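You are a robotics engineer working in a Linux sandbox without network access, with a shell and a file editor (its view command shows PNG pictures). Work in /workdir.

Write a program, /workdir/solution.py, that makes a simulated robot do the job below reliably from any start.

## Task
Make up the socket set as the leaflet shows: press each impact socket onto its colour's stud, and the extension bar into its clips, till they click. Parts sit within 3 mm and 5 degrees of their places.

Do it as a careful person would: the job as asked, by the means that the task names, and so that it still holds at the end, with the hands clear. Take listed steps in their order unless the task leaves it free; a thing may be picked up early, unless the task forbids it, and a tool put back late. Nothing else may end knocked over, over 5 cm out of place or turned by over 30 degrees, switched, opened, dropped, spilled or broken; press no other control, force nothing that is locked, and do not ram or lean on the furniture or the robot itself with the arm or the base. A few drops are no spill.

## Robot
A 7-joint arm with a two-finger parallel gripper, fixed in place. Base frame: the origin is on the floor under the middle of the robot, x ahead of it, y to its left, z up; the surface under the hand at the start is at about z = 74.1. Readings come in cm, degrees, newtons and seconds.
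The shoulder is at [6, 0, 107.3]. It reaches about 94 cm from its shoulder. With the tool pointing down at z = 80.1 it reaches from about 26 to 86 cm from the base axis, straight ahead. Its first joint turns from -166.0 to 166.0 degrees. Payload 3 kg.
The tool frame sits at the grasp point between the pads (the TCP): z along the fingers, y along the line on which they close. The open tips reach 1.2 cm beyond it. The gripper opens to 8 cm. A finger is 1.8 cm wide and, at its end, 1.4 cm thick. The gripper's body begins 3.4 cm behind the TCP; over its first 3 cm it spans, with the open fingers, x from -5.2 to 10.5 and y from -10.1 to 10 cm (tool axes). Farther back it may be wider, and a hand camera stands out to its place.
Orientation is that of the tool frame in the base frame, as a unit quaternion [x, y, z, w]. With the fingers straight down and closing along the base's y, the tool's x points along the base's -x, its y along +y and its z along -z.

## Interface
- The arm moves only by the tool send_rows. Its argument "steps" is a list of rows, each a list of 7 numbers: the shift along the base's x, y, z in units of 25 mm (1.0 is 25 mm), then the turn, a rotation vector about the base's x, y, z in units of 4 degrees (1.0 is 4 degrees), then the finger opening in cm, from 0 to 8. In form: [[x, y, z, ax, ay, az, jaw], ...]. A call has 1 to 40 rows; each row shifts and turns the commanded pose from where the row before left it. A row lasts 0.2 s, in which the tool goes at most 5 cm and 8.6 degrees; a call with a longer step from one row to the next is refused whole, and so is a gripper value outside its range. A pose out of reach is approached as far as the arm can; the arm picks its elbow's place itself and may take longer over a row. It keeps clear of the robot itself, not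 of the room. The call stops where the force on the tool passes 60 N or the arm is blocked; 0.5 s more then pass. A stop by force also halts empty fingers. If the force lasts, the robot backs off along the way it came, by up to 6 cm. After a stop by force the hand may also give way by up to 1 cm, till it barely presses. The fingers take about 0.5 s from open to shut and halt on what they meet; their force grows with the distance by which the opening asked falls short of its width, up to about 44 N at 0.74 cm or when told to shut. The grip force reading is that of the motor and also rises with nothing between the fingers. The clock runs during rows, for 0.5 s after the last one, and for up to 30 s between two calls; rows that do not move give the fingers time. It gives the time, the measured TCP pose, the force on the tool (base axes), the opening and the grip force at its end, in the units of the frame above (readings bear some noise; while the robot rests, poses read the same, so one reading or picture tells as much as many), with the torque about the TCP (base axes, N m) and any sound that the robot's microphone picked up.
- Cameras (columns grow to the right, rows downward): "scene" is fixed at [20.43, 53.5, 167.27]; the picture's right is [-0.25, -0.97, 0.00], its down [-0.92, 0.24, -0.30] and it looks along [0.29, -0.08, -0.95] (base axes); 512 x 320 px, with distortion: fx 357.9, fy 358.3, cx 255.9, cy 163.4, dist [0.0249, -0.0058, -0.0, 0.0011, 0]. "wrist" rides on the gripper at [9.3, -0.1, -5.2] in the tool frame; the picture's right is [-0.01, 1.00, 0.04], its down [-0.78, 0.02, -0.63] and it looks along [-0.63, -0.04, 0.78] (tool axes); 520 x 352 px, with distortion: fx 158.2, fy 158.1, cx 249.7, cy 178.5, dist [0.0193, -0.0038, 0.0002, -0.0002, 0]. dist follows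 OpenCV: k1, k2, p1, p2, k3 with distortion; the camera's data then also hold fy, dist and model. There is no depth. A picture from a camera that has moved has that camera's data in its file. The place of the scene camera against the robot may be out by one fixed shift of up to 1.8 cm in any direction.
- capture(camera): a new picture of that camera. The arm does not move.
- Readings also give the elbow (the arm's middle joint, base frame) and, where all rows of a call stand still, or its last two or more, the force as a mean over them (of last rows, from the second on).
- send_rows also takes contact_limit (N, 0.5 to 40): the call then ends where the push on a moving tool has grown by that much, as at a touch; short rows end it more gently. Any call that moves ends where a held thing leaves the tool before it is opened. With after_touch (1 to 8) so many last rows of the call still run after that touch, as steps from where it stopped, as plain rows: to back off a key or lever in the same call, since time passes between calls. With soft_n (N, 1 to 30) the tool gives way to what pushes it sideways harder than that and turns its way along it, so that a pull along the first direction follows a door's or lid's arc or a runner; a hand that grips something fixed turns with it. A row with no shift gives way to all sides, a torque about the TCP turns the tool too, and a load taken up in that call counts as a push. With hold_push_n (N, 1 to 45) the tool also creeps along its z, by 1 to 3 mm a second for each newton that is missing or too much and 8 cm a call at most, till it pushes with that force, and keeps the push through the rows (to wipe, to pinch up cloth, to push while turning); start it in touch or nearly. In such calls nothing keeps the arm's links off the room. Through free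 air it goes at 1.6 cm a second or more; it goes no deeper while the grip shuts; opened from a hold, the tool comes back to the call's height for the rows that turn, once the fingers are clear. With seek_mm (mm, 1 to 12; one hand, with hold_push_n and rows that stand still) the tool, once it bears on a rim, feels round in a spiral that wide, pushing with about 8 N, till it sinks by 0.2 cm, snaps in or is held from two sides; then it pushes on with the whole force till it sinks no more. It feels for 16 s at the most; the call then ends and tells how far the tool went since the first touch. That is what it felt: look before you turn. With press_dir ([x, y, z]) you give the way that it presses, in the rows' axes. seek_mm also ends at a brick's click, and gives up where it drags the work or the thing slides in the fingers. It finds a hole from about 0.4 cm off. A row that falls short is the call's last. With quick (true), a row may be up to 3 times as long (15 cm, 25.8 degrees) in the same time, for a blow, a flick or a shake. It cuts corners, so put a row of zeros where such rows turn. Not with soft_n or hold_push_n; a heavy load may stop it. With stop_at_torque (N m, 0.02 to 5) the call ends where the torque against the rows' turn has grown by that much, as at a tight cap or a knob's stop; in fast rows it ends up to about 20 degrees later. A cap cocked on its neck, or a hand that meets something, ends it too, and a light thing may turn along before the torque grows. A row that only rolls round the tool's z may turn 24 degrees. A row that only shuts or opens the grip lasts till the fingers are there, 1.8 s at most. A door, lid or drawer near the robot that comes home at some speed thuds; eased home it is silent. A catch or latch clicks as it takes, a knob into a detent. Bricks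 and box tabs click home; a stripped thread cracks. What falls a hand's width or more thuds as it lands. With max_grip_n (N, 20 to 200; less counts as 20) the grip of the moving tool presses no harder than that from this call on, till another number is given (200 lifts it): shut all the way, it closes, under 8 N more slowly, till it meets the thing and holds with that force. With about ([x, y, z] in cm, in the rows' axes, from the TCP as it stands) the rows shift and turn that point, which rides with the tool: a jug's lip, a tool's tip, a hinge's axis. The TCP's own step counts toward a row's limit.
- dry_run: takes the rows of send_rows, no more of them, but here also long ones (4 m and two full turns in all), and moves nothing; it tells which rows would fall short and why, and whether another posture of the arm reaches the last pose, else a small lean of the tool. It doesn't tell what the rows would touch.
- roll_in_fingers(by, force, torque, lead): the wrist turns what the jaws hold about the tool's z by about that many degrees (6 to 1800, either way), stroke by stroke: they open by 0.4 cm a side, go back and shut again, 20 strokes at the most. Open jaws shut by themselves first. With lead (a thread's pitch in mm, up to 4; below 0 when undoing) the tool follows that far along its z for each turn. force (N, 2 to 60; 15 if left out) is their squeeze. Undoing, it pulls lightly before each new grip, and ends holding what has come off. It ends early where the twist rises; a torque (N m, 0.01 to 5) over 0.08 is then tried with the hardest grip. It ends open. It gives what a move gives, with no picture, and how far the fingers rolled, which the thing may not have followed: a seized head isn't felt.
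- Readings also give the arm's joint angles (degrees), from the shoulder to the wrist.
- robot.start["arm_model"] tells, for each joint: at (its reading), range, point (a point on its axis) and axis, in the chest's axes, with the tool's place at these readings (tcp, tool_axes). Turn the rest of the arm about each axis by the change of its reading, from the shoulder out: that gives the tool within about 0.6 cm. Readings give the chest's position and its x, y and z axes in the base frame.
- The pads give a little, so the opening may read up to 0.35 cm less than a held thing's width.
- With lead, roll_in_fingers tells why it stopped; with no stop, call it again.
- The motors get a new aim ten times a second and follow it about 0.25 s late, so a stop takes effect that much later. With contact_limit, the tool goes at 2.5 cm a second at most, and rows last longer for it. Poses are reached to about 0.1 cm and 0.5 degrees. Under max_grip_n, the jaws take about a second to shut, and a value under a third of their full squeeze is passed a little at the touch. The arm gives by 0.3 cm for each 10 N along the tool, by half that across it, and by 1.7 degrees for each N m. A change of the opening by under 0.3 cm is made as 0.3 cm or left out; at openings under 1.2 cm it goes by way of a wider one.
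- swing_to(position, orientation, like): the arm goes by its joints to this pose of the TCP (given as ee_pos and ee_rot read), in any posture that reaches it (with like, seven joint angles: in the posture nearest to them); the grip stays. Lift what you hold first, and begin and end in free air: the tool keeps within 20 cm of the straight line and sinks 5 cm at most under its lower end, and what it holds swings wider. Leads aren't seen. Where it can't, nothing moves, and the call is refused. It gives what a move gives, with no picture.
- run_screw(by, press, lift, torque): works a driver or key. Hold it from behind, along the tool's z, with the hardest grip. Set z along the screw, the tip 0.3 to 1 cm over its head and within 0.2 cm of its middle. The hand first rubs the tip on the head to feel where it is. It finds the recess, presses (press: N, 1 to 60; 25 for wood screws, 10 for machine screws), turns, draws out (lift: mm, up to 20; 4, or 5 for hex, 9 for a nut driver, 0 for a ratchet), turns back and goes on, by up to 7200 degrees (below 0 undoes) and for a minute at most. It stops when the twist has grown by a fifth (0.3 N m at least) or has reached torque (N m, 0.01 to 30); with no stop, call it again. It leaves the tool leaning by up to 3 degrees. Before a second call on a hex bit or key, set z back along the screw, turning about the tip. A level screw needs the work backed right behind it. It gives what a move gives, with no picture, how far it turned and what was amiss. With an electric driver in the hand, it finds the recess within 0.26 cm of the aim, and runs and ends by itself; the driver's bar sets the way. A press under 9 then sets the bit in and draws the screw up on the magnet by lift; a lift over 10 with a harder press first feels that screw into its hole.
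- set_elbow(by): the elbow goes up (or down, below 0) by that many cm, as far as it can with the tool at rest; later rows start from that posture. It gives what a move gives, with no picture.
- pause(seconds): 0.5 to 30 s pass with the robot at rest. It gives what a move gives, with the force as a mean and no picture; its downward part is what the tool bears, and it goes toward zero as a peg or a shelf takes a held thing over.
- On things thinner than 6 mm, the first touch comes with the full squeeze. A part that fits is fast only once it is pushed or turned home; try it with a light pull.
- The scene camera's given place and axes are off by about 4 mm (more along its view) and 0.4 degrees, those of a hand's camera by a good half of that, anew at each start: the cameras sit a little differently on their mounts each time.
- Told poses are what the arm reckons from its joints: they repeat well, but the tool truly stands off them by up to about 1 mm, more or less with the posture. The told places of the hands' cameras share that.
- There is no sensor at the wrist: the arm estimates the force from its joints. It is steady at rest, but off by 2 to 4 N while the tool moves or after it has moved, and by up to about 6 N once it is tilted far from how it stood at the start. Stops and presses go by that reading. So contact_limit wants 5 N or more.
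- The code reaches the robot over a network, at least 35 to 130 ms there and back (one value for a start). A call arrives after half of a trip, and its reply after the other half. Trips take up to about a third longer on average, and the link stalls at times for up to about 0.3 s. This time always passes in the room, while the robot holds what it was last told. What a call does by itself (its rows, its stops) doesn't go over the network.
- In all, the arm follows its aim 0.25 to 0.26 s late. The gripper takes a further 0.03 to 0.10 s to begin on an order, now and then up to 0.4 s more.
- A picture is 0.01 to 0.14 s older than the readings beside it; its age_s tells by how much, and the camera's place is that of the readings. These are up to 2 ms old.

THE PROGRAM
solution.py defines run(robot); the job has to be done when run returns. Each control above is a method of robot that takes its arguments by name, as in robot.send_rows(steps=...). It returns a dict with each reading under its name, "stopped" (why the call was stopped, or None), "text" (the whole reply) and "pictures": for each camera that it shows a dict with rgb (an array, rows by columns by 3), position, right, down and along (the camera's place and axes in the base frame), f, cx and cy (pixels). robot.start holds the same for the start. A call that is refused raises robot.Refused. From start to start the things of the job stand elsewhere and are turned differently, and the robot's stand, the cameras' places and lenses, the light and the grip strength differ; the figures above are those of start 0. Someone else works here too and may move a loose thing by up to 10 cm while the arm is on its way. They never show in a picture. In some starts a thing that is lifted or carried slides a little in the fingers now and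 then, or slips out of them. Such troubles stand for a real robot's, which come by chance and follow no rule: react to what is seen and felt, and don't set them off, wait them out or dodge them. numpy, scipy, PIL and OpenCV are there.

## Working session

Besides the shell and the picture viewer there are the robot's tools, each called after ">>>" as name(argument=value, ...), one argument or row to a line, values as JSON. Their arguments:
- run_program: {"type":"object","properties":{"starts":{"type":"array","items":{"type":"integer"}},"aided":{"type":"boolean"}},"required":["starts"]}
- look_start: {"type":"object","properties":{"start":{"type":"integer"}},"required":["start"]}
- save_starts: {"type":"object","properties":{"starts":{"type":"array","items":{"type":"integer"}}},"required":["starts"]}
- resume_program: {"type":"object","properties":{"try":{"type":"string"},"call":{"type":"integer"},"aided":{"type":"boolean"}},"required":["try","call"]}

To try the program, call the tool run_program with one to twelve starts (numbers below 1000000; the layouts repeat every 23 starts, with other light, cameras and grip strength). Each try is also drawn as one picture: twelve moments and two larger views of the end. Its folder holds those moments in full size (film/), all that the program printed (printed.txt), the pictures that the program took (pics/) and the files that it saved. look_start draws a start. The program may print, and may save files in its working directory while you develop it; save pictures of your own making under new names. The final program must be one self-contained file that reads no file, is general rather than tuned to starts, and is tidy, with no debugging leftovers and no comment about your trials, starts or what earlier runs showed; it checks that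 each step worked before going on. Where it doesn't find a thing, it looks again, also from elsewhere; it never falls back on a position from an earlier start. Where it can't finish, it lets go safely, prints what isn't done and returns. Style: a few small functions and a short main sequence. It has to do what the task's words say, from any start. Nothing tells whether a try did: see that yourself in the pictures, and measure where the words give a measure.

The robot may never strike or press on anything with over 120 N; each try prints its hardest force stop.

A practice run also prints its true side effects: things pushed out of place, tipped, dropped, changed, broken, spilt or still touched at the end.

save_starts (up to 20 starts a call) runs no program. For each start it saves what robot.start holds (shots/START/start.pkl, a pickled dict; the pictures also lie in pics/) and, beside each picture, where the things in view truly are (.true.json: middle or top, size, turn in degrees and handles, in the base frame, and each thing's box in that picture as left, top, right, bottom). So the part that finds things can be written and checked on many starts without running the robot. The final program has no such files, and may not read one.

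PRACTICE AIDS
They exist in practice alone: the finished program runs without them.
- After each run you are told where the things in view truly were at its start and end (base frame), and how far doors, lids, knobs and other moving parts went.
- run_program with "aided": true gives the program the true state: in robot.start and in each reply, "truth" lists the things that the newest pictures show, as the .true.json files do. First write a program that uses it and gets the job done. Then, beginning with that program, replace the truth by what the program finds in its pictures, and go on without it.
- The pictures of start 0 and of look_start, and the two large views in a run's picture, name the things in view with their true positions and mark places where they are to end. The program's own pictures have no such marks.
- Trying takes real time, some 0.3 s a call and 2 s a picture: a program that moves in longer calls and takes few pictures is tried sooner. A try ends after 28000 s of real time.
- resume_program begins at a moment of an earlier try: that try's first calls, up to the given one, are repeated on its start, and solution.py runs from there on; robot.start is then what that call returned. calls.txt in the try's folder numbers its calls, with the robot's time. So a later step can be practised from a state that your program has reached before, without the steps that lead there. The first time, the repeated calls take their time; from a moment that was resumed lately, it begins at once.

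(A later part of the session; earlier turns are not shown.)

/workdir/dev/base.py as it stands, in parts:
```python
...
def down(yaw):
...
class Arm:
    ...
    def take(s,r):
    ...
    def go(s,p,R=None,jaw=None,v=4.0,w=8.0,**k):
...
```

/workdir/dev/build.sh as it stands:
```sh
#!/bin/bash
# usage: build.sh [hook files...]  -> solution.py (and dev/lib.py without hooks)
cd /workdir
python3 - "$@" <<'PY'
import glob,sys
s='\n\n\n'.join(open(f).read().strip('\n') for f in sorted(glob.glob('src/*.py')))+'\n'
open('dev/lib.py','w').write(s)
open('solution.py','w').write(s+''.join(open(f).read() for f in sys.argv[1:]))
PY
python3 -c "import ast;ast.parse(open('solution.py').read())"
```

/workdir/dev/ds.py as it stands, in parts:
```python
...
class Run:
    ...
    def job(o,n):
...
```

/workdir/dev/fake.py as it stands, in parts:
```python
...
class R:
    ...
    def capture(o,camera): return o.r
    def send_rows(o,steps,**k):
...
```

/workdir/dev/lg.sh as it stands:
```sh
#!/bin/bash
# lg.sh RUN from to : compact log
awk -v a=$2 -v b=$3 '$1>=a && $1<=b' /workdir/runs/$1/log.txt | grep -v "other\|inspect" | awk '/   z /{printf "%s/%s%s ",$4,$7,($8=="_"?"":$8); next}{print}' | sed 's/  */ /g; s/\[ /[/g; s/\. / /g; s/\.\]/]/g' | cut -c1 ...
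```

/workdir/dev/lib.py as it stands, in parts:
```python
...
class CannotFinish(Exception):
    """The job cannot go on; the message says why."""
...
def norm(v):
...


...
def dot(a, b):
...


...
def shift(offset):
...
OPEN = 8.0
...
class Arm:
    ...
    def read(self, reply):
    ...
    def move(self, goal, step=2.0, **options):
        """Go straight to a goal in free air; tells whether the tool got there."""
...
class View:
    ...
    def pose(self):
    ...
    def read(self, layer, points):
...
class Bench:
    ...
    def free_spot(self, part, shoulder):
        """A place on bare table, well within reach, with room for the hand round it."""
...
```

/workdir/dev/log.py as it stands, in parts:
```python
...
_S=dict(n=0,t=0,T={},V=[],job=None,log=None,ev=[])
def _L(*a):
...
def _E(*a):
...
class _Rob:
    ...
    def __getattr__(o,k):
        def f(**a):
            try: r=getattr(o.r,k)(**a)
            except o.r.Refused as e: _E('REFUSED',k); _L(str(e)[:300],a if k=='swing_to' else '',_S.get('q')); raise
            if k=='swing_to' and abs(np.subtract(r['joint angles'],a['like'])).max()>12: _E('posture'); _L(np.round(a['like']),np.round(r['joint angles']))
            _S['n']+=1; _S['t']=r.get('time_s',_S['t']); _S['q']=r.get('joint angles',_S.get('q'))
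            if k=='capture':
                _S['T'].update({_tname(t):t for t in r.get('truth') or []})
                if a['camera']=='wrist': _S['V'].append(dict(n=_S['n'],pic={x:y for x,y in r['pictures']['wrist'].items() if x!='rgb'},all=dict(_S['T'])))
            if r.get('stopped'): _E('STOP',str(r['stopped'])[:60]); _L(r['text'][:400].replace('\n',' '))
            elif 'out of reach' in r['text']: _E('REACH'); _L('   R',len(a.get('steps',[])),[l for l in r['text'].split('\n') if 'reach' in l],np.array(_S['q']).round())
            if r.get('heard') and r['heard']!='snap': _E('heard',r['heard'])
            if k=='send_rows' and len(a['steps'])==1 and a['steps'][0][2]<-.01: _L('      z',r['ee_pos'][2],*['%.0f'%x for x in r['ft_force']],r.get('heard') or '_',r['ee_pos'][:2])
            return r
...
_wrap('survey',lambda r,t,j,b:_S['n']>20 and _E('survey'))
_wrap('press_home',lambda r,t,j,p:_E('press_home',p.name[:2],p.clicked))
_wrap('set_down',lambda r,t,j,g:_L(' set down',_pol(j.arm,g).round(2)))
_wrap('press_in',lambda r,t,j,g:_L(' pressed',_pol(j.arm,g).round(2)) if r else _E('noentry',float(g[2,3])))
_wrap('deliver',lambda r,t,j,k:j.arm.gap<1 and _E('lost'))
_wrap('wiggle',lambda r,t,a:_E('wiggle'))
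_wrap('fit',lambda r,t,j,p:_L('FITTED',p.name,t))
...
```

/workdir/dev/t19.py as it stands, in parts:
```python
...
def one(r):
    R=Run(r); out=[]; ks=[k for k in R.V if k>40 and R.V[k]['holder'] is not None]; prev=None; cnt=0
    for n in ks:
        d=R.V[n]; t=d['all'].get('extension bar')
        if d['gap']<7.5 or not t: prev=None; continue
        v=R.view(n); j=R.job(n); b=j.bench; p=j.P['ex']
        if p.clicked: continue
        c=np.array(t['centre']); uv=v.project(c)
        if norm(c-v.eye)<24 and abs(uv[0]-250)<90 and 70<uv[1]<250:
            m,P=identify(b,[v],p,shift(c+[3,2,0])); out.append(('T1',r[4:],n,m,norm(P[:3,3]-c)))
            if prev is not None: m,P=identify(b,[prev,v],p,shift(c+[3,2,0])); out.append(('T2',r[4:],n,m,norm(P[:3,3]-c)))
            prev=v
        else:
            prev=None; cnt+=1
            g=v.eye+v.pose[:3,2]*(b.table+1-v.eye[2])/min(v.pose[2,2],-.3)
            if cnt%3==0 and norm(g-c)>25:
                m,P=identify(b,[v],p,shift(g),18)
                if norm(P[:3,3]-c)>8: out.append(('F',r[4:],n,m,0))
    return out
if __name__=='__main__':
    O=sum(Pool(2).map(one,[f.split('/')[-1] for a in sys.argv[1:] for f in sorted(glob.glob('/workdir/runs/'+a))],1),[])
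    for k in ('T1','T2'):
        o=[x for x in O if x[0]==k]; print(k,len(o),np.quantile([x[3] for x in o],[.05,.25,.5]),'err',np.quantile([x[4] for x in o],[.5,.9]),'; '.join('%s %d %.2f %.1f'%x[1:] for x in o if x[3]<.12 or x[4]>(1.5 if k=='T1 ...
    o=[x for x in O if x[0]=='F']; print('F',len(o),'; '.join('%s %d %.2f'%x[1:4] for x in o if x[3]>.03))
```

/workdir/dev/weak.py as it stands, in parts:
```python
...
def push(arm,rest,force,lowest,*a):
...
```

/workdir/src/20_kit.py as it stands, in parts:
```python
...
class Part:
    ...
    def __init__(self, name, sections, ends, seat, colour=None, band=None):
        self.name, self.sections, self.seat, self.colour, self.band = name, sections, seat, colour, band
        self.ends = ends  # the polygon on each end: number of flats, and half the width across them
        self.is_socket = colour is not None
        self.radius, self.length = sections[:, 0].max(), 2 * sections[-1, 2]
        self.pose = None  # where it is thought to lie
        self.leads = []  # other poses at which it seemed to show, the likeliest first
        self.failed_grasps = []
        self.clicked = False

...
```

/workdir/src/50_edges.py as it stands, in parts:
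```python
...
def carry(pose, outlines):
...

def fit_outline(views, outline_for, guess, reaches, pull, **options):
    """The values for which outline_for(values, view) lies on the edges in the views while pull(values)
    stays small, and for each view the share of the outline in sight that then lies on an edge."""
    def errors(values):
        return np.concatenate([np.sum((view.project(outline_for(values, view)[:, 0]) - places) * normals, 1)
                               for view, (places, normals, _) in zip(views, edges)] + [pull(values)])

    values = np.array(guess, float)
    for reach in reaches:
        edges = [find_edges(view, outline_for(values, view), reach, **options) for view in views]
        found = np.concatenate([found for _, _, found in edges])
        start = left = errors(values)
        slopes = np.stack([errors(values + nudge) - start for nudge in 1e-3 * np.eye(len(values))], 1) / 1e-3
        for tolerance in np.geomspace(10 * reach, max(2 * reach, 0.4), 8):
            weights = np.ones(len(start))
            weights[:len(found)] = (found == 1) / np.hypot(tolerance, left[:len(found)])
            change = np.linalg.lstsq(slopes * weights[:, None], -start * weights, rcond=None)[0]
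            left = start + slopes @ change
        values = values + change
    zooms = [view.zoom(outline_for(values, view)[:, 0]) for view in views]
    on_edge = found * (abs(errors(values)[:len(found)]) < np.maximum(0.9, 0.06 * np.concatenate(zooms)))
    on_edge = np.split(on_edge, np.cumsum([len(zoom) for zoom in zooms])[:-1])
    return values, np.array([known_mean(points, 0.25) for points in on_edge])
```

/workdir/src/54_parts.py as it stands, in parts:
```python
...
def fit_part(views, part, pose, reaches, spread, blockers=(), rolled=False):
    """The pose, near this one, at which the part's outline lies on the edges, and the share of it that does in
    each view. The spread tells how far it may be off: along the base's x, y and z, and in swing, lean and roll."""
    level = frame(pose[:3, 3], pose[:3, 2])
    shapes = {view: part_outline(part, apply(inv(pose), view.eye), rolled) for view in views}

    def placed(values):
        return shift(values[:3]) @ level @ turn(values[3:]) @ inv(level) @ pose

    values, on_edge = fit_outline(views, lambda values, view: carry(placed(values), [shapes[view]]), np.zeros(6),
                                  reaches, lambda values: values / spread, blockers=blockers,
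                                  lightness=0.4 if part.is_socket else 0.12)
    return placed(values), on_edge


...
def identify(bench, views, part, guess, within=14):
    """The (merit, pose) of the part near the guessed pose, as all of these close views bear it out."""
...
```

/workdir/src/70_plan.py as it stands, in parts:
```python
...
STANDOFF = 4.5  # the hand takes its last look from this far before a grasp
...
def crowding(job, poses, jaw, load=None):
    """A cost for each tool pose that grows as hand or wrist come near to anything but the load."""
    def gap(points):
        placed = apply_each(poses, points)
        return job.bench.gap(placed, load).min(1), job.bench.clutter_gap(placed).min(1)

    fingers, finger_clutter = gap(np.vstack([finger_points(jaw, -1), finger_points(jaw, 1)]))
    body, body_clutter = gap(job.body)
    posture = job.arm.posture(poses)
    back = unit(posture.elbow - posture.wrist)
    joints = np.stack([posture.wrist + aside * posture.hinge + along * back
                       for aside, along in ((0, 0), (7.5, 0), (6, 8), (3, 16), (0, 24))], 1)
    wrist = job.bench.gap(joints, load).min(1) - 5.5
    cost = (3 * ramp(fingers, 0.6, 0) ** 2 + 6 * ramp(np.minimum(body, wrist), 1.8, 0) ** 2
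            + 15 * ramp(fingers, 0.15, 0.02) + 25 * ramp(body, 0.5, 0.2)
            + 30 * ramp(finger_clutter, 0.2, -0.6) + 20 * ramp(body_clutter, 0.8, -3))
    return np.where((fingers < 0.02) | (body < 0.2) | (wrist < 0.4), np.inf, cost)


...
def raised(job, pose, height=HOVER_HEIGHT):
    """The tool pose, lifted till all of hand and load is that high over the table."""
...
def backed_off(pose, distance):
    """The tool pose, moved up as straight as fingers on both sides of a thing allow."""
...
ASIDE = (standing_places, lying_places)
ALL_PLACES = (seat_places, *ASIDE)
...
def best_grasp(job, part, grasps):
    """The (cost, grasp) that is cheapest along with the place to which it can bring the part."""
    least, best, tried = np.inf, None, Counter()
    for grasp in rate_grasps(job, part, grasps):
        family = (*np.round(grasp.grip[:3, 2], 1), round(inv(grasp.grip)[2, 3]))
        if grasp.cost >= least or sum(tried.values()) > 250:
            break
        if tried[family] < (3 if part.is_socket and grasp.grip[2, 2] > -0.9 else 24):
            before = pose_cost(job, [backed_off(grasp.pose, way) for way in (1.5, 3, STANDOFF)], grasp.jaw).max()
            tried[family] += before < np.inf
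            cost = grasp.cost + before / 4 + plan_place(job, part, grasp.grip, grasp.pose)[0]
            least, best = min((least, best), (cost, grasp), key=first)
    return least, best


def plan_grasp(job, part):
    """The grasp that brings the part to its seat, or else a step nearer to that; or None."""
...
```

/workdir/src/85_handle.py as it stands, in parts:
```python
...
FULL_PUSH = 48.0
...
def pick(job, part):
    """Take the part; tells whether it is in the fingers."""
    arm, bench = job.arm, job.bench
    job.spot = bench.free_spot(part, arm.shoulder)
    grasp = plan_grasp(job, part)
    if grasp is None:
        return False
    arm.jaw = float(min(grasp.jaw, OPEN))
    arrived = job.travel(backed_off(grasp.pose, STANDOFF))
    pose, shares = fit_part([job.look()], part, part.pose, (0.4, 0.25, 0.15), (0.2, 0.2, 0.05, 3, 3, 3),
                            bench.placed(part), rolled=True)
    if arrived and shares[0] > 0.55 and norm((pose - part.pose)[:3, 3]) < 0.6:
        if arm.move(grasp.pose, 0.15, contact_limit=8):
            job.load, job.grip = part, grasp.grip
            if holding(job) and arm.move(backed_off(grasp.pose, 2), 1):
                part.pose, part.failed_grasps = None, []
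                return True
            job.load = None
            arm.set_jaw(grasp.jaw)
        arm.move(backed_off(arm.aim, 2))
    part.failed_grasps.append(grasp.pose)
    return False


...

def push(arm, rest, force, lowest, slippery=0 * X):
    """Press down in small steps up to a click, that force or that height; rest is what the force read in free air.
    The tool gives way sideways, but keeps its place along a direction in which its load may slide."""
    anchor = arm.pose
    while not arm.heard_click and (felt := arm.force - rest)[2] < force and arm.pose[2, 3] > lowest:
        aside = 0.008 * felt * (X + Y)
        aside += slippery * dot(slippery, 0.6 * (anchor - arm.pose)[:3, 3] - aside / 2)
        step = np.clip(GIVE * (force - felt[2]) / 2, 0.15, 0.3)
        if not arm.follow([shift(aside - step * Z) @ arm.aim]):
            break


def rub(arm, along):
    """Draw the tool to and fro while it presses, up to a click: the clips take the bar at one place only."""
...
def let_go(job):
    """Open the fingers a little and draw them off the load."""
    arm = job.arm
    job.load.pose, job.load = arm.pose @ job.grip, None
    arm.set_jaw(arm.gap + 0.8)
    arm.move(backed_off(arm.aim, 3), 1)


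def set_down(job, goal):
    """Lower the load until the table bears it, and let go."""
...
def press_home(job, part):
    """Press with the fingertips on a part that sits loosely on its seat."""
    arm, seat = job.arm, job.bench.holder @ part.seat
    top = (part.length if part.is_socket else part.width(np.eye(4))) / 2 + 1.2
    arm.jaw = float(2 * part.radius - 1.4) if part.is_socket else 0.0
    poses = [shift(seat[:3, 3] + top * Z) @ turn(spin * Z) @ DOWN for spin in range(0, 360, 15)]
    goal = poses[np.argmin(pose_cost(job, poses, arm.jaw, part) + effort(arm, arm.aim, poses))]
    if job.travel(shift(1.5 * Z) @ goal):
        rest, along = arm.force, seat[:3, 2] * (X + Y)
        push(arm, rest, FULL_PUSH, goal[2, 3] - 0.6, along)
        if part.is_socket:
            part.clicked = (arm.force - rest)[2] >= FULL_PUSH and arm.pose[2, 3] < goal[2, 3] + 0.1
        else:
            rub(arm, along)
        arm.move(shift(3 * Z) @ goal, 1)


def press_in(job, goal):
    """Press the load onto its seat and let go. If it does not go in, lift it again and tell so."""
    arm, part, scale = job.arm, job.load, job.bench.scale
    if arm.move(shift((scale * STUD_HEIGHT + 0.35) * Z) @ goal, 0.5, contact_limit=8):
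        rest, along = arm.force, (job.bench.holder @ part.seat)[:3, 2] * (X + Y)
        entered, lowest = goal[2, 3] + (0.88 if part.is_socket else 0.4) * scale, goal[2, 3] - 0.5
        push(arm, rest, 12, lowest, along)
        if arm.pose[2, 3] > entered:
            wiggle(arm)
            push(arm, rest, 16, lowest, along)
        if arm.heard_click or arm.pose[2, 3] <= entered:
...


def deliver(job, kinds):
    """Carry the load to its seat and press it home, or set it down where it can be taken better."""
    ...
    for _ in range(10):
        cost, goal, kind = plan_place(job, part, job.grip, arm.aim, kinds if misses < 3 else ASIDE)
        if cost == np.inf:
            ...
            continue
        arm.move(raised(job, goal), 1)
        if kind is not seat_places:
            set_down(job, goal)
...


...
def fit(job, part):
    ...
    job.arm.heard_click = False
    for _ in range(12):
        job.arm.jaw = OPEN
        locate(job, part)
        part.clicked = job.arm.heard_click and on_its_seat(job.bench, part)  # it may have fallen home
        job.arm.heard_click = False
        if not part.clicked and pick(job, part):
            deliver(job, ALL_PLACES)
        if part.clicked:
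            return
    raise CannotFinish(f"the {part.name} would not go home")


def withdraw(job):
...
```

View /workdir/v/a.png

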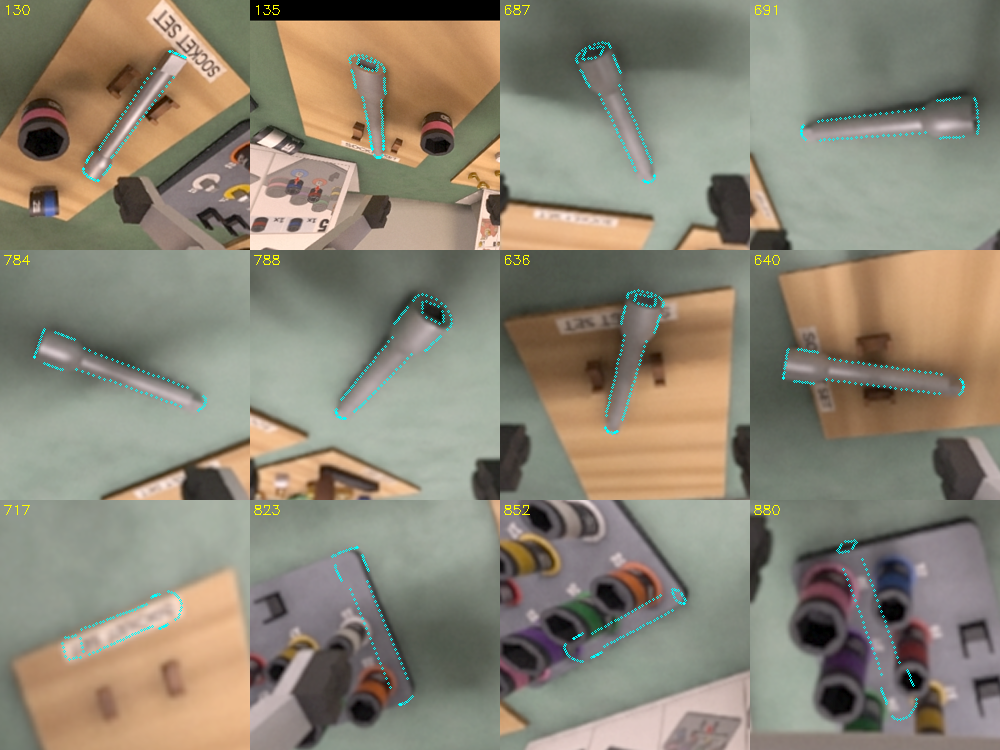

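```bash
cd /workdir && python3 - <<'E'
f='src/50_edges.py'; s=open(f).read()
s=s.replace("def fit_outline(views, outline_for, guess, reaches, pull, **options):","def fit_outline(views, outline_for, guess, reaches, pull, blur=0.9, **options):")
s=s.replace('''stays small, and for each view the share of the outline in sight that then lies on an edge."""''','''stays small, and for each view the share of the outline in sight that is then within blur (pixels) of an edge."""''')
s=s.replace("np.maximum(0.9, 0.06 * np.concatenate(zooms))","blur * np.maximum(1, np.concatenate(zooms) / 15)")
open(f,'w').write(s)
f='src/54_parts.py'; s=open(f).read()
s=s.replace("""    values, on_edge = fit_outline(views, lambda values, view: carry(placed(values), [shapes[view]]), np.zeros(6),
                                  reaches, lambda values: values / spread, blockers=blockers,
                                  lightness=0.4 if part.is_socket else 0.12)
""","""    blur, lightness = (0.9, 0.4) if part.is_socket else (1.4, 0.12)  # the shiny bar shows mostly by its colour
    values, on_edge = fit_outline(views, lambda values, view: carry(placed(values), [shapes[view]]), np.zeros(6),
                                  reaches, lambda values: values / spread, blur, blockers=blockers, lightness=lightness)
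""")
open(f,'w').write(s)
f='dev/t19.py'; s=open(f).read()
s=s.replace("""                if norm(P[:3,3]-c)>8: out.append(('F',r[4:],n,m,0))
""","""                if norm(P[:3,3]-c)>8: out.append(('F',r[4:],n,m,0))
            if last is not None and norm(last[1]-g)<12 and norm(g-c)>25 and (cnt%2==0 or n>700):
                m,P=identify(b,[last[0],v],p,shift(g),18)
                if norm(P[:3,3]-c)>8: out.append(('F2',r[4:],n,m,0))
            last=v,g
""").replace("prev=None; cnt=0","prev=last=None; cnt=0").replace("    o=[x for x in O if x[0]=='F']; print('F',","    for k in ('F','F2'): o=[x for x in O if x[0]==k]; print(k,").replace("if x[3]>.03))","if x[3]>(.06 if k=='F' else .02)))")
open(f,'w').write(s)
E
dev/build.sh dev/log.py; cd dev && time python3 t19.py '025*' '027*' '028*'
```

```text
T1 35 [0.09 0.3  0.48] err [0.36 1.15] start14 135 0.10 0.6; start0 43 0.10 1.1; start6 387 0.00 14.7; start6 784 0.45 1.8; start7 404 0.07 4.0
T2 17 [0.15 0.26 0.38] err [0.07 0.1 ] start14 135 0.10 0.1
F 108 start0 154 0.08; start0 422 0.06; start1 368 0.07; start6 717 0.16; start6 729 0.07; start6 823 0.11; start6 852 0.15; start6 880 0.11; start7 63 0.07
F2 106 start8 434 0.04; start8 684 0.03; start1 162 0.03; start1 900 0.03; start2 642 0.03; start6 200 0.03; start6 766 0.02
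real	1m16.469s
user	2m13.590s
sys	0m1.236s
```

```bash
cd /workdir && sed -i 's/+ 30 \* ramp(finger_clutter, 0.2, -0.6)/+ 60 * ramp(finger_clutter, 0.2, -0.6)/' src/70_plan.py && cat > dev/xtip.py <<'E'
np.set_printoptions(precision=2,suppress=True)
def run(robot):
    a=Arm(robot); seat=np.array([71.72,3.92,0]); Z=np.array([0,0,1.])
    def state():
        T=robot.capture(camera='wrist')['truth']; t=[t for t in T if 'twenty-two' in t['name']]
        return (t[0]['centre'],t[0]['tilt'],t[0]['yaw']) if t else None
    print('start',a.pos,state())
    def right():
        for yaw in (-11,-101,-11):
            a.go(seat+83.5*Z,down(yaw),jaw=5.2); a.go(seat+79.6*Z,v=1); a.go(a.pos,jaw=0); a.go(a.pos,jaw=0); g=a.last['grasp_force']; s0=state(); a.go(a.pos,jaw=4);a.go(a.pos,jaw=4); a.go(seat+83.5*Z,v=1)
        print('righted',g,s0,state())
    for jaw,yaw in ((0,-11),(0,-101),(1.53,-11),(1.53,-101),(2.2,-11),(2.2,-101)):
        a.go(seat+83.5*Z,down(yaw),jaw=jaw); a.go(seat+82*Z,down(yaw),v=.5); f0=np.array(a.last['ft_force']); out=[]
        for i in range(14):
            r=a.take(robot.send_rows(steps=[[0,0,-.08,0,0,0,jaw]])); f=np.array(r['ft_force'])-f0
            if f[2]>3: out.append('%.2f/%d'%(a.pos[2],f[2]))
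            if f[2]>19 or r.get('heard'): break
        print(jaw,yaw,*out,(a.pos-seat)[:2],f[:2],r.get('heard'),state()); a.go(seat+83.5*Z,v=1); s=state(); print('  free',s)
        if r.get('heard') or s is None or s[1]>30: break
        if s[1]>3: right()
E
cat dev/base.py dev/xtip.py > solution.py
```

```text
(no output)
```

>>> resume_program(
  try="028_start3",
  call=162,
  aided=true,
)

```text
start 3: the program ran to its end; ended at 291 s after 106 calls; force stops 1, the hardest at 60 N; side effects: the hand isn't clear of wj sockets socket22; picture: runs/029_start3/film.png
truly, at the start (base frame, cm): socket holder middle [65.2, -3.0, 76.6], turned -102.0 degrees; fifteen-millimetre impact socket middle [78.6, -8.4, 76.1], turned -80.0 degrees; seventeen-millimetre impact socket middle [57.2, 16.1, 77.0], turned 42.0 degrees; nineteen-millimetre impact socket middle [70.2, -28.8, 77.1], turned 113.0 degrees; twenty-one-millimetre impact socket middle [72.8, 20.8, 77.2], turned -150.0 degrees; twenty-two-millimetre impact socket middle [51.6, 8.1, 76.7], turned -85.0 degrees; twenty-four-millimetre impact socket middle [47.5, 0.4, 76.8], turned -40.0 degrees; twenty-seven-millimetre impact socket middle [79.1, 30.1, 76.8], turned -57.0 degrees; thirty-millimetre impact socket middle [78.5, -33.7, 76.8], turned -87.0 degrees; long extension bar middle [50.3, -28.1, 77.3], turned -91.0 degrees; socket set parts board middle [58.1, -28.2, 76.0], turned -91.0 degrees
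truly, at the end (base frame, cm): socket holder middle [64.9, -3.0, 76.6], turned -101.0 degrees; fifteen-millimetre impact socket middle [78.6, -8.4, 76.1], turned -80.0 degrees; seventeen-millimetre impact socket middle [57.2, 16.1, 77.0], turned 42.0 degrees; nineteen-millimetre impact socket middle [70.2, -28.8, 77.1], turned 113.0 degrees; twenty-two-millimetre impact socket middle [71.3, 4.0, 78.5], turned -100.0 degrees; twenty-four-millimetre impact socket middle [70.4, -1.3, 78.2], turned -13.0 degrees; twenty-seven-millimetre impact socket middle [79.1, 30.1, 76.8], turned -57.0 degrees; thirty-millimetre impact socket middle [78.5, -33.7, 76.8], turned -87.0 degrees; long extension bar middle [50.3, -28.1, 77.3], turned -91.0 degrees; socket set parts board middle [66.8, 20.2, 75.4], turned -110.0 degrees; leaflet middle [92.0, -7.7, 88.7], turned -97.0 degrees; socket set parts board middle [58.1, -28.2, 76.0], turned -91.0 degrees; shaft cap middle [70.1, 39.6, 76.5], turned -91.0 degrees; wing nut middle [78.0, 39.2, 76.7], turned -96.0 degrees; wing nut middle [75.3, 43.9, 76.7], turned -121.0 degrees; pump crank middle [62.5, 45.3, 79.2], turned -91.0 degrees
start [71.42  3.91 81.37] ([71.7, 3.9, 78.5], 1, -103.0)
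0 -11 81.84/4 81.77/7 81.75/9 81.74/11 81.68/12 81.63/16 81.55/17 81.53/19 [0.54 0.27] [2.9 2.6] None ([71.3, 4.0, 78.5], 2, -100.0)
  free ([71.1, 3.9, 78.5], 9, -100.0)
righted 23.1 ([71.5, 4.0, 78.5], 4, -99.0) ([71.5, 4.0, 78.5], 4, -99.0)
0 -101 81.58/6 81.58/11 81.57/13 81.57/17 81.57/21 [0.12 0.01] [-5.4 -3. ] None ([71.5, 4.0, 78.5], 5, -100.0)
  free ([71.4, 4.0, 78.5], 2, -100.0)
1.53 -11 81.54/6 81.54/10 81.54/13 81.54/15 81.53/19 [ 0.28 -0.01] [-3.5 -1.5] None ([71.5, 3.9, 78.5], 7, -100.0)
  free ([71.4, 4.0, 78.5], 1, -100.0)
1.53 -101 81.53/3 81.52/6 81.51/10 81.49/14 81.49/17 81.48/21 [0.11 0.06] [-4.4  1.4] None ([71.4, 4.0, 78.5], 0, -100.0)
  free ([71.4, 4.0, 78.5], 0, -100.0)
2.2 -11 81.48/4 81.48/7 81.52/11 81.52/15 81.52/19 [0.12 0.01] [-2.1 -1.1] None ([71.5, 4.0, 78.5], 3, -100.0)
  free ([71.4, 4.0, 78.5], 0, -100.0)
2.2 -101 81.50/7 81.49/11 81.49/14 81.48/18 81.44/20 [ 0.04 -0.01] [-6.6  0.7] None ([71.4, 4.0, 78.5], 1, -100.0)
  free ([71.3, 4.0, 78.5], 3, -100.0)
```

```bash
cd /workdir && cat > dev/xtip.py <<'E'
np.set_printoptions(precision=2,suppress=True)
def run(robot):
    a=Arm(robot); seat=np.array([71.70,3.92,0]); Z=np.array([0,0,1.]); R0=a.rot.copy()
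    def state():
        T=robot.capture(camera='wrist')['truth']; t=[t for t in T if 'twenty-two' in t['name']]
        return (*t[0]['centre'],t[0]['tilt']) if t else None
    print('start',a.pos,a.last['grasp_force'],state())
    a.go(a.pos,jaw=0,max_grip_n=200); print('grip',a.last['grasp_force'])
    for k in range(3):
        a.go(a.pos,jaw=3.8); a.go(seat+82.2*Z,R0,v=1); out=[]
        for i in range(16): out.append(state()[3]); robot.pause(seconds=0.5)
        print('free',out,state())
        a.go(seat+82.2*Z,jaw=5); a.go(seat+79.5*Z,v=.5); a.go(a.pos,jaw=0); a.go(a.pos,jaw=0); print('  regrip',state())
E
cat dev/base.py dev/xtip.py > solution.py; grep -ho "finger_gap: [0-9.]* grasp_force: [0-9.]*" runs/02[578]_*/log.txt | sort | uniq -c | sort -k5 -n | tail -5
```

```text
      1 finger_gap: 0.0 grasp_force: 32.1
      2 finger_gap: 0.0 grasp_force: 41.2
      2 finger_gap: 0.0 grasp_force: 41.4
      1 finger_gap: 0.0 grasp_force: 51.0
      1 finger_gap: 2.68 grasp_force: 53.9
```

>>> resume_program(
  try="028_start3",
  call=160,
  aided=true,
)

```text
start 3: the program ran to its end; ended at 267 s after 123 calls; force stops 1, the hardest at 60 N; side effects: wj sockets socket22 is still touched; picture: runs/030_start3/film.png
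truly, at the start (base frame, cm): socket holder middle [65.2, -3.0, 76.6], turned -102.0 degrees; fifteen-millimetre impact socket middle [78.6, -8.4, 76.1], turned -80.0 degrees; seventeen-millimetre impact socket middle [57.2, 16.1, 77.0], turned 42.0 degrees; nineteen-millimetre impact socket middle [70.2, -28.8, 77.1], turned 113.0 degrees; twenty-one-millimetre impact socket middle [72.8, 20.8, 77.2], turned -150.0 degrees; twenty-two-millimetre impact socket middle [51.6, 8.1, 76.7], turned -85.0 degrees; twenty-four-millimetre impact socket middle [47.5, 0.4, 76.8], turned -40.0 degrees; twenty-seven-millimetre impact socket middle [79.1, 30.1, 76.8], turned -57.0 degrees; thirty-millimetre impact socket middle [78.5, -33.7, 76.8], turned -87.0 degrees; long extension bar middle [50.3, -28.1, 77.3], turned -91.0 degrees; socket set parts board middle [58.1, -28.2, 76.0], turned -91.0 degrees
truly, at the end (base frame, cm): socket holder middle [65.2, -3.0, 76.6], turned -102.0 degrees; fifteen-millimetre impact socket middle [78.6, -8.4, 76.1], turned -80.0 degrees; nineteen-millimetre impact socket middle [70.2, -28.8, 77.1], turned 113.0 degrees; twenty-two-millimetre impact socket middle [71.7, 3.9, 78.6], turned -103.0 degrees; twenty-four-millimetre impact socket middle [70.6, -1.4, 78.1], turned -14.0 degrees; twenty-seven-millimetre impact socket middle [79.1, 30.1, 76.8], turned -57.0 degrees; thirty-millimetre impact socket middle [78.5, -33.7, 76.8], turned -87.0 degrees; long extension bar middle [50.3, -28.1, 77.3], turned -91.0 degrees; socket set parts board middle [66.8, 20.2, 75.4], turned -110.0 degrees; leaflet middle [92.0, -7.7, 88.7], turned -97.0 degrees; socket set parts board middle [58.1, -28.2, 76.0], turned -91.0 degrees; shaft cap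 middle [70.1, 39.6, 76.5], turned -91.0 degrees; wing nut middle [78.0, 39.2, 76.7], turned -96.0 degrees; wing nut middle [75.3, 43.9, 76.7], turned -121.0 degrees; pump crank middle [62.5, 45.3, 79.2], turned -91.0 degrees; priming stopper middle [69.3, 44.9, 76.9], turned -91.0 degrees
start [71.65  3.94 78.59] 22.7 (71.7, 3.9, 78.5, 1)
grip 23.1
free [1, 1, 1, 1, 1, 1, 1, 1, 1, 1, 1, 1, 1, 1, 1, 1] (71.7, 3.9, 78.5, 1)
  regrip (71.7, 3.9, 78.5, 1)
free [1, 1, 1, 1, 1, 1, 1, 1, 1, 1, 1, 1, 1, 1, 1, 1] (71.7, 3.9, 78.5, 1)
  regrip (71.7, 3.9, 78.5, 1)
free [1, 1, 1, 1, 1, 1, 1, 1, 1, 1, 1, 1, 1, 1, 1, 1] (71.7, 3.9, 78.5, 1)
  regrip (71.7, 3.9, 78.6, 1)
```

```bash
cd /workdir; dev/lg.sh 028_start7 14 66 150 | grep -v "look \["; dev/lg.sh 028_start7 615 665 330; grep -A0 -h "" /dev/null; for r in 1 6 7; do dev/lg.sh 028_start$r 0 2000 260 | grep -A1 "wiggle" | grep -v "^--" | sed 's/pressed.*//' | head -8; done
```

```text
 38 42 !! nocalib
 63 69 !! survey
76.75/4 617 830 set down [56.94 58.33 76.67 18.46 31.55 143.01]
623 836 look [57 59 84 -0 -0 135] [58 26 -1 119 1 34 -136] gap 8.00
623 836 id 19 1 0.16 [37.4 48.8 73.8] ax[-0.03 -0.06 1 ] err[-0.75 -0.04 -1.4 ] tilt 0
81.96/0 628 843 look [57 55 82 0 -15 0] [57 24 -0 137 1 5 -2] gap 8.00
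628 843 id 19 2 0.52 [38.2 48.8 75.2] ax[-0 -0 1] err[0 0.01 0.01] tilt 0
628 843 grasp 19 0.15 jaw 4.23 [56.6 58.5 76.3 -0.1 -0.1 7.6] grip [-0 0 1.11] [-0 0 -1] spot [37.6 48.4 73.41] 0.82
633 849 look [57 58 81 -0 -0 8] [57 30 -1 119 0 30 -8] gap 4.20
633 849 pre 0.96 [0 0.01 0.02] [38.2 48.8 75.2] ax[-0 -0 1] err[0 0.01 0.01] tilt 0
636 859 picked gap 2.68 of 2.63
640 865 look [11 53 83 0 -0 -37] [11 20 0 132 0 28 37] gap 2.68
641 866 hand 0.94 [-0.06 0.01 -0.14] ang 0.59 roll -1.43 [57.6 10.3 82.3] ax[0 -0.01 1 ] err[0.05 -0.08 0.04] tilt 1
641 866 holder 0.95 [0.02 0 ] yaw -71.01 [0.07 0.01] -71.00
641 866 holder 0.93 [0.02 0.01] yaw -71.00 [0.06 0.01] -71.00
83.17/-2 78.88/-1 78.65/-2 78.51/1 78.43/5 78.42/7 78.42/12 650 878 !! wiggle
78.31/10 78.06/10 78.05/12 78.05/15 77.99/20 77.94/26 77.86/32 658 884 !! STOP stopped in row 1: the force on the tool passed its limit at 
658 884 time_s: 884.1 ee_pos: [57.51, 10.28, 77.47] ee_rot: [0.214, 0.977, -0.005, 0.004] ft_force: [-1.5, 0.1, 0.2] torque: [0.38, -0.1, -0.11] finger_gap: 2.68 grasp_force: 53.9 joint angles: [12.0, 28.5, -0.7, 130.7, -0.9, 20.5, 37.0] elbow: [27.9, 4.59, 131.1] joints allow a turn about the tool's z of: [120.0, -290.0] chest 
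77.47/0snap 660 887 pressed [11.34 52.47 77.57 -0.59 -0.01 -35.91]
660 887 FITTED 19 mm socket 6.83
664 891 look [-16 49 84 -0 -0 0] [-15 14 -1 140 1 26 -1] gap 8.00
664 891 id ex 1 0.23 [56.3 -14.6 75.2] ax[0.88 -0.47 -0.04] err[0.07 -0.03 -0.04] tilt 11
79.64/0 79.41/0 79.32/2 79.24/6 79.21/10 79.20/11 70 92 !! wiggle
79.10/9 78.85/8 78.85/13 78.85/15 78.78/21 78.74/27 78.16/22snap 80 101 
83.60/1 79.24/1 79.02/1 78.93/2 78.87/5 78.81/8 78.80/12 184 251 !! wiggle
78.71/12 78.44/12 78.44/15 78.40/22 78.36/28 78.29/33 77.62/20snap 194 260 
79.58/1 79.39/-0 79.27/2 79.20/6 79.18/9 79.16/11 79.16/15 244 334 !! wiggle
78.83/11 78.82/15 78.80/17 78.75/22 78.71/27 78.67/31 78.09/24snap 255 344 
79.65/-1 79.41/1 79.34/2 79.27/5 79.24/8 79.23/12 305 414 !! wiggle
78.90/9 78.90/11 78.88/15 78.86/18 78.80/23 78.76/27 78.20/20snap 316 423 
84.01/-2 79.79/-0 79.62/1 79.57/3 79.57/7 79.59/9 79.59/13 112 141 !! wiggle
78.99/8 78.84/8 78.71/8snap 118 147 
79.25/-2 78.98/-2 78.85/0 78.80/3 78.77/5 78.76/8 78.76/13 278 366 !! wiggle
78.39/7 78.39/11 78.37/13 78.35/18 78.32/21 78.26/28 77.79/21snap 289 376 
83.19/-2 78.91/-0 78.71/1 78.56/3 78.49/8 78.48/9 78.48/14 384 515 !! wiggle
78.36/11 78.12/8 78.12/13 78.09/15 78.07/17 78.01/24 77.97/28 77.50/21snap 396 526 
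83.18/-1 78.91/-1 78.68/-1 78.52/0 78.47/2 78.45/5 78.45/8 78.44/12 572 771 !! wiggle
78.10/9 78.06/14 78.05/16 77.99/22 77.95/26 77.49/24snap 582 781 
83.17/-2 78.88/-1 78.65/-2 78.51/1 78.43/5 78.42/7 78.42/12 650 878 !! wiggle
78.31/10 78.06/10 78.05/12 78.05/15 77.99/20 77.94/26 77.86/32 658 884 !! STOP stopped in row 1: the force on the tool passed its limit at 
```

```bash
cd /workdir && dev/lg.sh 028_start1 672 735 200 | grep -v "look \[\|time_s"; echo; dev/lg.sh 028_start1 836 965 200 | grep -v "look \[\|time_s"; echo; dev/lg.sh 028_start3 376 440 200 | grep -v "look \[\|time_s\|nopick\| 22 1 "
```

```text
678 932 pre 0.91 [0.01 -0.03 -0.06] [41.1 39.7 75.5] ax[-0.51 0.86 -0.02] err[-0.05 0.05 0.06] tilt 90
681 941 picked gap 2.80 of 2.79
682 942 !! STOP stopped in row 4: the held thing left the tool; the commande
684 944 !! lost
691 951 id 21 1 0.51 [40.1 41.3 75.8] ax[0 0.01 -1 ] err[-1.06 1.59 0.45] tilt 90
695 956 id 21 2 0.36 [40.2 41.4 75.7] ax[-0 -0 -1] err[-1.01 1.68 0.32] tilt 90
695 956 !! nograsp 21
695 956 !! nopick 21
699 960 id 21 1 0.36 [40.1 41.5 75.9] ax[0.01 -0.01 -1 ] err[-1.13 1.77 0.5 ] tilt 90
703 964 id 21 2 0.38 [40.2 41.4 75.7] ax[-0.01 -0 -1 ] err[-1.02 1.67 0.31] tilt 90
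703 964 !! nograsp 21
703 964 !! nopick 21
707 968 id 21 1 0.48 [40.1 41.3 75.8] ax[0.01 0.01 -1 ] err[-1.1 1.59 0.44] tilt 90
711 974 id 21 2 0.40 [40.2 41.4 75.7] ax[-0.01 -0 -1 ] err[-1.02 1.67 0.32] tilt 90
711 974 grasp 21 4.02 jaw 4.39 [50.2 53.9 76.8 23.9 32.6 143.6] grip [0.45 0 1 ] [0.64 0 0.77] spot [41.2 39.6 73.97] 0.25
719 987 pre 0.91 [0.03 0.03 0.03] [40.2 41.4 75.7] ax[-0.01 -0 -1 ] err[-1.02 1.67 0.32] tilt 90
722 997 picked gap 2.81 of 2.79
730 1008 hand 1.00 [-0.07 -0.01 -0.04] ang 2.17 roll 0.06 [41.3 39.6 82.4] ax[-0.86 0.51 -0.04] err[0.05 -0.02 -0.03] tilt 90
75.93/-3 75.76/-3 75.71/-0 

837 1148 picked gap 2.53 of 2.55
845 1159 hand 0.94 [-0.13 -0.04 0.08] ang 1.08 roll -3.05 [41.1 39.5 82.9] ax[-0.17 -0.08 0.98] err[-0.1 -0.02 0.03] tilt 9
846 1160 !! STOP stopped in row 1: the held thing left the tool; the commande
77.34/2 77.18/2 77.02/2 76.90/1 76.65/0 854 1170 set down [48.1 53.53 77.03 12.55 38.89 162.97]
854 1170 !! lost
861 1178 id 19 1 0.72 [44.1 41.1 75.2] ax[0.88 0.48 -0.02] err[-0.07 0.02 -0.07] tilt 90
865 1182 id 19 2 0.64 [44.2 41.2 75.3] ax[0.87 0.48 -0.02] err[-0.05 0.05 0.02] tilt 90
865 1182 grasp 19 4.70 jaw 4.15 [46.8 57.2 75.9 12.6 39.3 -17.8] grip [0.42 0 1.14] [-0.77 -0 -0.64] spot [41.2 39.6 73.97] 0.59
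873 1194 pre 1.00 [0.03 0.01 -0.07] [44.2 41.2 75.3] ax[0.87 0.48 -0.02] err[-0.05 0.05 0.02] tilt 90
876 1202 picked gap 2.53 of 2.55
884 1214 hand 0.94 [-0.07 0 0.05] ang 1.07 roll 0.54 [41.1 39.5 83 ] ax[-0.17 -0.08 0.98] err[-0.11 -0.06 0.08] tilt 9
84.07/-1 77.34/-0 77.18/-0 77.04/-1 77.03/2 77.04/8 893 1225 set down [48.14 53.47 77.05 14.61 38.13 159.91]
900 1232 id 19 1 0.72 [41.4 39.8 75.8] ax[0 -0 1] err[0.06 0.07 0.07] tilt 0
904 1237 id 19 2 0.69 [41.4 39.8 75.7] ax[-0 -0 1] err[0.05 0.05 0.04] tilt 0
904 1237 grasp 19 0.08 jaw 4.15 [48.3 53.2 76.8 0 -0.1 99.9] grip [0 0 1.06] [0 0 -1] spot [41.2 39.6 73.97] 0.44
909 1242 pre 0.98 [0.02 -0.03 0.03] [41.4 39.8 75.7] ax[-0 -0 1] err[0.05 0.05 0.04] tilt 0
912 1252 picked gap 2.60 of 2.55
917 1257 hand 0.97 [-0.05 0 -0.15] ang 0.16 roll -0.38 [57.5 7.7 82.9] ax[-0 0 1] err[-0.03 0.04 -0.03] tilt 0
917 1257 holder 0.88 [0.02 -0.01] yaw 0.70 [0.05 -0.07] 1.00
917 1257 holder 0.87 [0.02 -0.01] yaw 0.69 [0.05 -0.07] 1.00
83.67/0 79.27/1 79.03/1 78.96/3 78.87/6 78.87/10 78.84/12 926 1269 !! wiggle
78.83/18 928 1271 !! noentry 77.97
933 1275 hand 0.98 [0.01 -0.01 0.03] ang 0.35 roll -0.38 [57.5 7.7 82.7] ax[0.01 -0 1 ] err[-0.05 -0 0.04] tilt 0
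933 1275 holder 0.90 [-0.01 0.04] yaw 0.73 [0.05 -0.03] 1.00
933 1275 holder 0.91 [-0.01 0.04] yaw 0.73 [0.05 -0.03] 1.00
79.30/1 79.10/0 78.90/4 78.87/7 78.84/10 78.83/12 78.81/16 78.45/14 78.45/23 78.40/28 78.36/32 77.79/26snap 950 1292 pressed [8.5 52.15 78 -0.34 -0.04 113 ]
950 1292 FITTED 19 mm socket 9.97
954 1296 id ex 1 0.37 [58.1 -17.7 75.9] ax[-0.96 -0.28 -0.06] err[0.12 0.02 0.18] tilt 12
960 1307 id ex 2 0.37 [58 -17.7 75.8] ax[-0.96 -0.29 -0.05] err[0.02 0.02 0.08] tilt 12
960 1307 grasp ex 8.48 jaw 3.08 [-21.3 51.7 76.3 1.6 -2 37.9] grip [-4 0 0.65] [1 -0 -0] spot [41.2 39.6 73.97] 0.35

383 466 id 22 2 0.29 [79.7 3.1 76.7] ax[-0.01 0.01 -1 ] err[-0.03 -0.07 0 ] tilt 180
383 466 !! nograsp 22
391 478 id 22 2 0.26 [79.7 3.1 76.7] ax[0.01 -0 -1 ] err[0 -0.08 -0.03] tilt 180
391 478 !! nograsp 22
399 490 id 22 2 0.28 [79.7 3.1 76.7] ax[0.01 -0 -1 ] err[-0.04 -0.07 -0.01] tilt 180
399 490 !! nograsp 22
407 503 id 22 2 0.29 [79.7 3.1 76.7] ax[0 -0 -1] err[-0.02 -0.06 -0.03] tilt 180
407 503 !! nograsp 22
415 515 id 22 2 0.27 [79.6 3.1 76.7] ax[-0 0 -1] err[-0.06 -0.07 0.04] tilt 180
415 515 !! nograsp 22
423 527 id 22 2 0.29 [79.7 3.1 76.7] ax[-0 0 -1] err[-0.01 -0.08 -0.01] tilt 180
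423 527 grasp 22 33.46 jaw 4.53 [3 73.3 77.8 -42.9 -25.4 120.7] grip [-0.23 0 1.37] [-0.77 -0 0.64] spot [45.2 35.6 74.94] 0.16
431 538 pre 1.00 [-0.03 -0.01 -0.01] [79.7 3.1 76.7] ax[-0 0 -1] err[-0.01 -0.08 -0.01] tilt 180
434 546 picked gap 2.95 of 2.93
435 548 !! STOP stopped in row 4: the held thing left the tool; the commande
437 549 !! lost
```

```bash
cd /workdir && python3 - <<'E'
f='src/85_handle.py'; s=open(f).read()
s=s.replace('''def push(arm, rest, force, lowest, slippery=0 * X):
    """Press down in small steps up to a click, that force or that height; rest is what the force read in free air.
    The tool gives way sideways, but keeps its place along a direction in which its load may slide."""''','''def push(arm, rest, force, lowest, *unguided):
    """Press down in small steps up to a click, that force or that height; rest is what the force read in free air.
    The tool gives way sideways, but keeps its place along the directions in which nothing guides it."""''')
s=s.replace('''        aside += slippery * dot(slippery, 0.6 * (anchor - arm.pose)[:3, 3] - aside / 2)
''','''        aside += sum(way * dot(way, 0.6 * (anchor - arm.pose)[:3, 3] - aside / 2) for way in unguided)
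''')
s=s.replace("    arm.move(backed_off(arm.aim, 3), 1)\n\n\ndef set_down","    arm.move(backed_off(arm.aim, STANDOFF), 1)\n\n\ndef set_down")
s=s.replace('''        push(arm, rest, FULL_PUSH, goal[2, 3] - 0.6, along)
        if part.is_socket:
            part.clicked = (arm.force - rest)[2] >= FULL_PUSH and arm.pose[2, 3] < goal[2, 3] + 0.1
        else:
            rub(arm, along)
''','''        if part.is_socket:
            push(arm, rest, FULL_PUSH, goal[2, 3] - 0.2, X, Y)
            part.clicked = (arm.force - rest)[2] >= FULL_PUSH and arm.pose[2, 3] < goal[2, 3] + 0.1
        else:
            push(arm, rest, FULL_PUSH, goal[2, 3] - 0.6, along)
            rub(arm, along)
''')
s=s.replace("(0.88 if part.is_socket else 0.4)","(0.75 if part.is_socket else 0.4)")
s=s.replace("def deliver(job, kinds):","def deliver(job):").replace("kinds if misses < 3 else ASIDE","ALL_PLACES if misses < 3 else ASIDE").replace("deliver(job, ALL_PLACES)","deliver(job)")
s=s.replace('''        arm.move(raised(job, goal), 1)
        if kind is not''','''        if not arm.move(raised(job, goal), 1):
            continue
        if kind is not''')
s=s.replace('''    for _ in range(12):
        job.arm.jaw = OPEN
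''','''    for _ in range(30):
        job.arm.jaw = OPEN
''')
s=s.replace('''        if not part.clicked and pick(job, part):
            deliver(job)
        if part.clicked:
            return
''','''        if not part.clicked and pick(job, part):
            deliver(job)
        if part.clicked:
            return
        if part.misses == 8:
            raise CannotFinish(f"the {part.name} cannot be taken where it lies")
''')
s=s.replace('''    job.spot = bench.free_spot(part, arm.shoulder)
    grasp = plan_grasp(job, part)
''','''    job.spot = bench.free_spot(part, arm.shoulder)
    grasp = plan_grasp(job, part)
    part.misses += 1
''').replace("part.pose, part.failed_grasps = None, []","part.pose, part.misses, part.failed_grasps = None, 0, []")
open(f,'w').write(s)
f='src/20_kit.py'; s=open(f).read()
s=s.replace("        self.failed_grasps = []\n","        self.misses, self.failed_grasps = 0, []  # since it was last in the fingers\n")
open(f,'w').write(s)
f='src/70_plan.py'; s=open(f).read()
s=s.replace("family = (*np.round(grasp.grip[:3, 2], 1), round(inv(grasp.grip)[2, 3]))","family = tuple(np.round(grasp.grip[:3, 2:] * [10, 4]).ravel())")
s=s.replace("(3 if part.is_socket and grasp.grip[2, 2] > -0.9 else 24)","(2 if part.is_socket and grasp.grip[2, 2] > -0.9 else 24)").replace("sum(tried.values()) > 250","sum(tried.values()) > (250 if best else 800)")
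open(f,'w').write(s)
f='dev/log.py'; s=open(f).read()
s=s.replace("lambda r,t,j,k:j.arm.gap<1 and _E('lost')","lambda r,t,j:0").replace("_E('press_home',p.name[:2],p.clicked)","_E('press_home',p.name[:2],p.clicked,j.arm.heard_click)")
s=s.replace("if k=='swing_to' and abs(","if k=='swing_to' and _S['n']>14 and not r.get('stopped') and abs(").replace("_E('STOP',str(r['stopped'])[:60])","_E('slip' if 'left the tool' in str(r['stopped']) else 'STOP '+str(r['stopped']).split(': ')[-1][22:50])").replace("_E('wiggle')","_L('wiggle')")
open(f,'w').write(s)
E
dev/build.sh dev/log.py; cat dev/t10.py; cat dev/weak.py
```

```text
from ds import *
from multiprocessing import Pool
class R_: pass
def mkjob(n):
    D,b,view=setup(n); j=R_(); r=R_(); r.start=shot(n); j.arm=Arm(r); j.load=None; j.bench=b
    j.lens=apply(inv(j.arm.pose),r.start['pictures']['wrist']['position']); j.body=body_points(j.lens)
    b.holder=hpose(D[0]['all']['socket holder'])[0]; b.chart([view(d) for d in D[:6]])
    for p in b.parts: p.pose=tpose(D[5]['all'][p.name])
    b.chart_rests([view(d) for d in D if d['tag'] in('look extension bar','pre extension bar')],b.parts[-1].pose[:3,3])
    return j
def one(n):
    j=mkjob(n); b=j.bench; msg='%2d'%n; t0=time.time()
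    for p in b.parts:
        m=''
        for k in range(5):
            j.spot=b.free_spot(p,j.arm.shoulder); g=plan_grasp(j,p)
            if g is None: m+=' NONE'; break
            c,tool,kind=plan_place(j,p,g.grip,g.pose); sk=norm(turn_of(inv(g.pose)@p.pose@inv(g.grip)))
            m+=' %s%d%s(%.0f,%.0f)'%(kind.__name__[:2],round(angle(g.grip[:3,2],-Z)),('e' if abs(g.grip[1,2])>.7 else '')+('k%d'%round(sk) if sk>1 else ''),g.cost,c); p.pose=tool@g.grip
            if kind is seat_places: break
            if kind is standing_places: p.pose=frame(j.spot+p.length/2*Z,Z,p.pose[:3,0])
        p.clicked=True
        if 'NONE' in m or 'k' in m or k>2 or any('(%d,'%i in m for i in range(6,50)): msg+=' | '+p.name[:2]+m
    return msg+' %.0fs'%(time.time()-t0)
if __name__=='__main__':
    for m in Pool(2).imap(one,range(23)): print(m)

_push=push
def push(arm,rest,force,lowest,*a):
    l=_S['job'].load
    return _push(arm,rest,min(force,16 if l.is_socket else 10.5) if l else force,lowest,*a)
```

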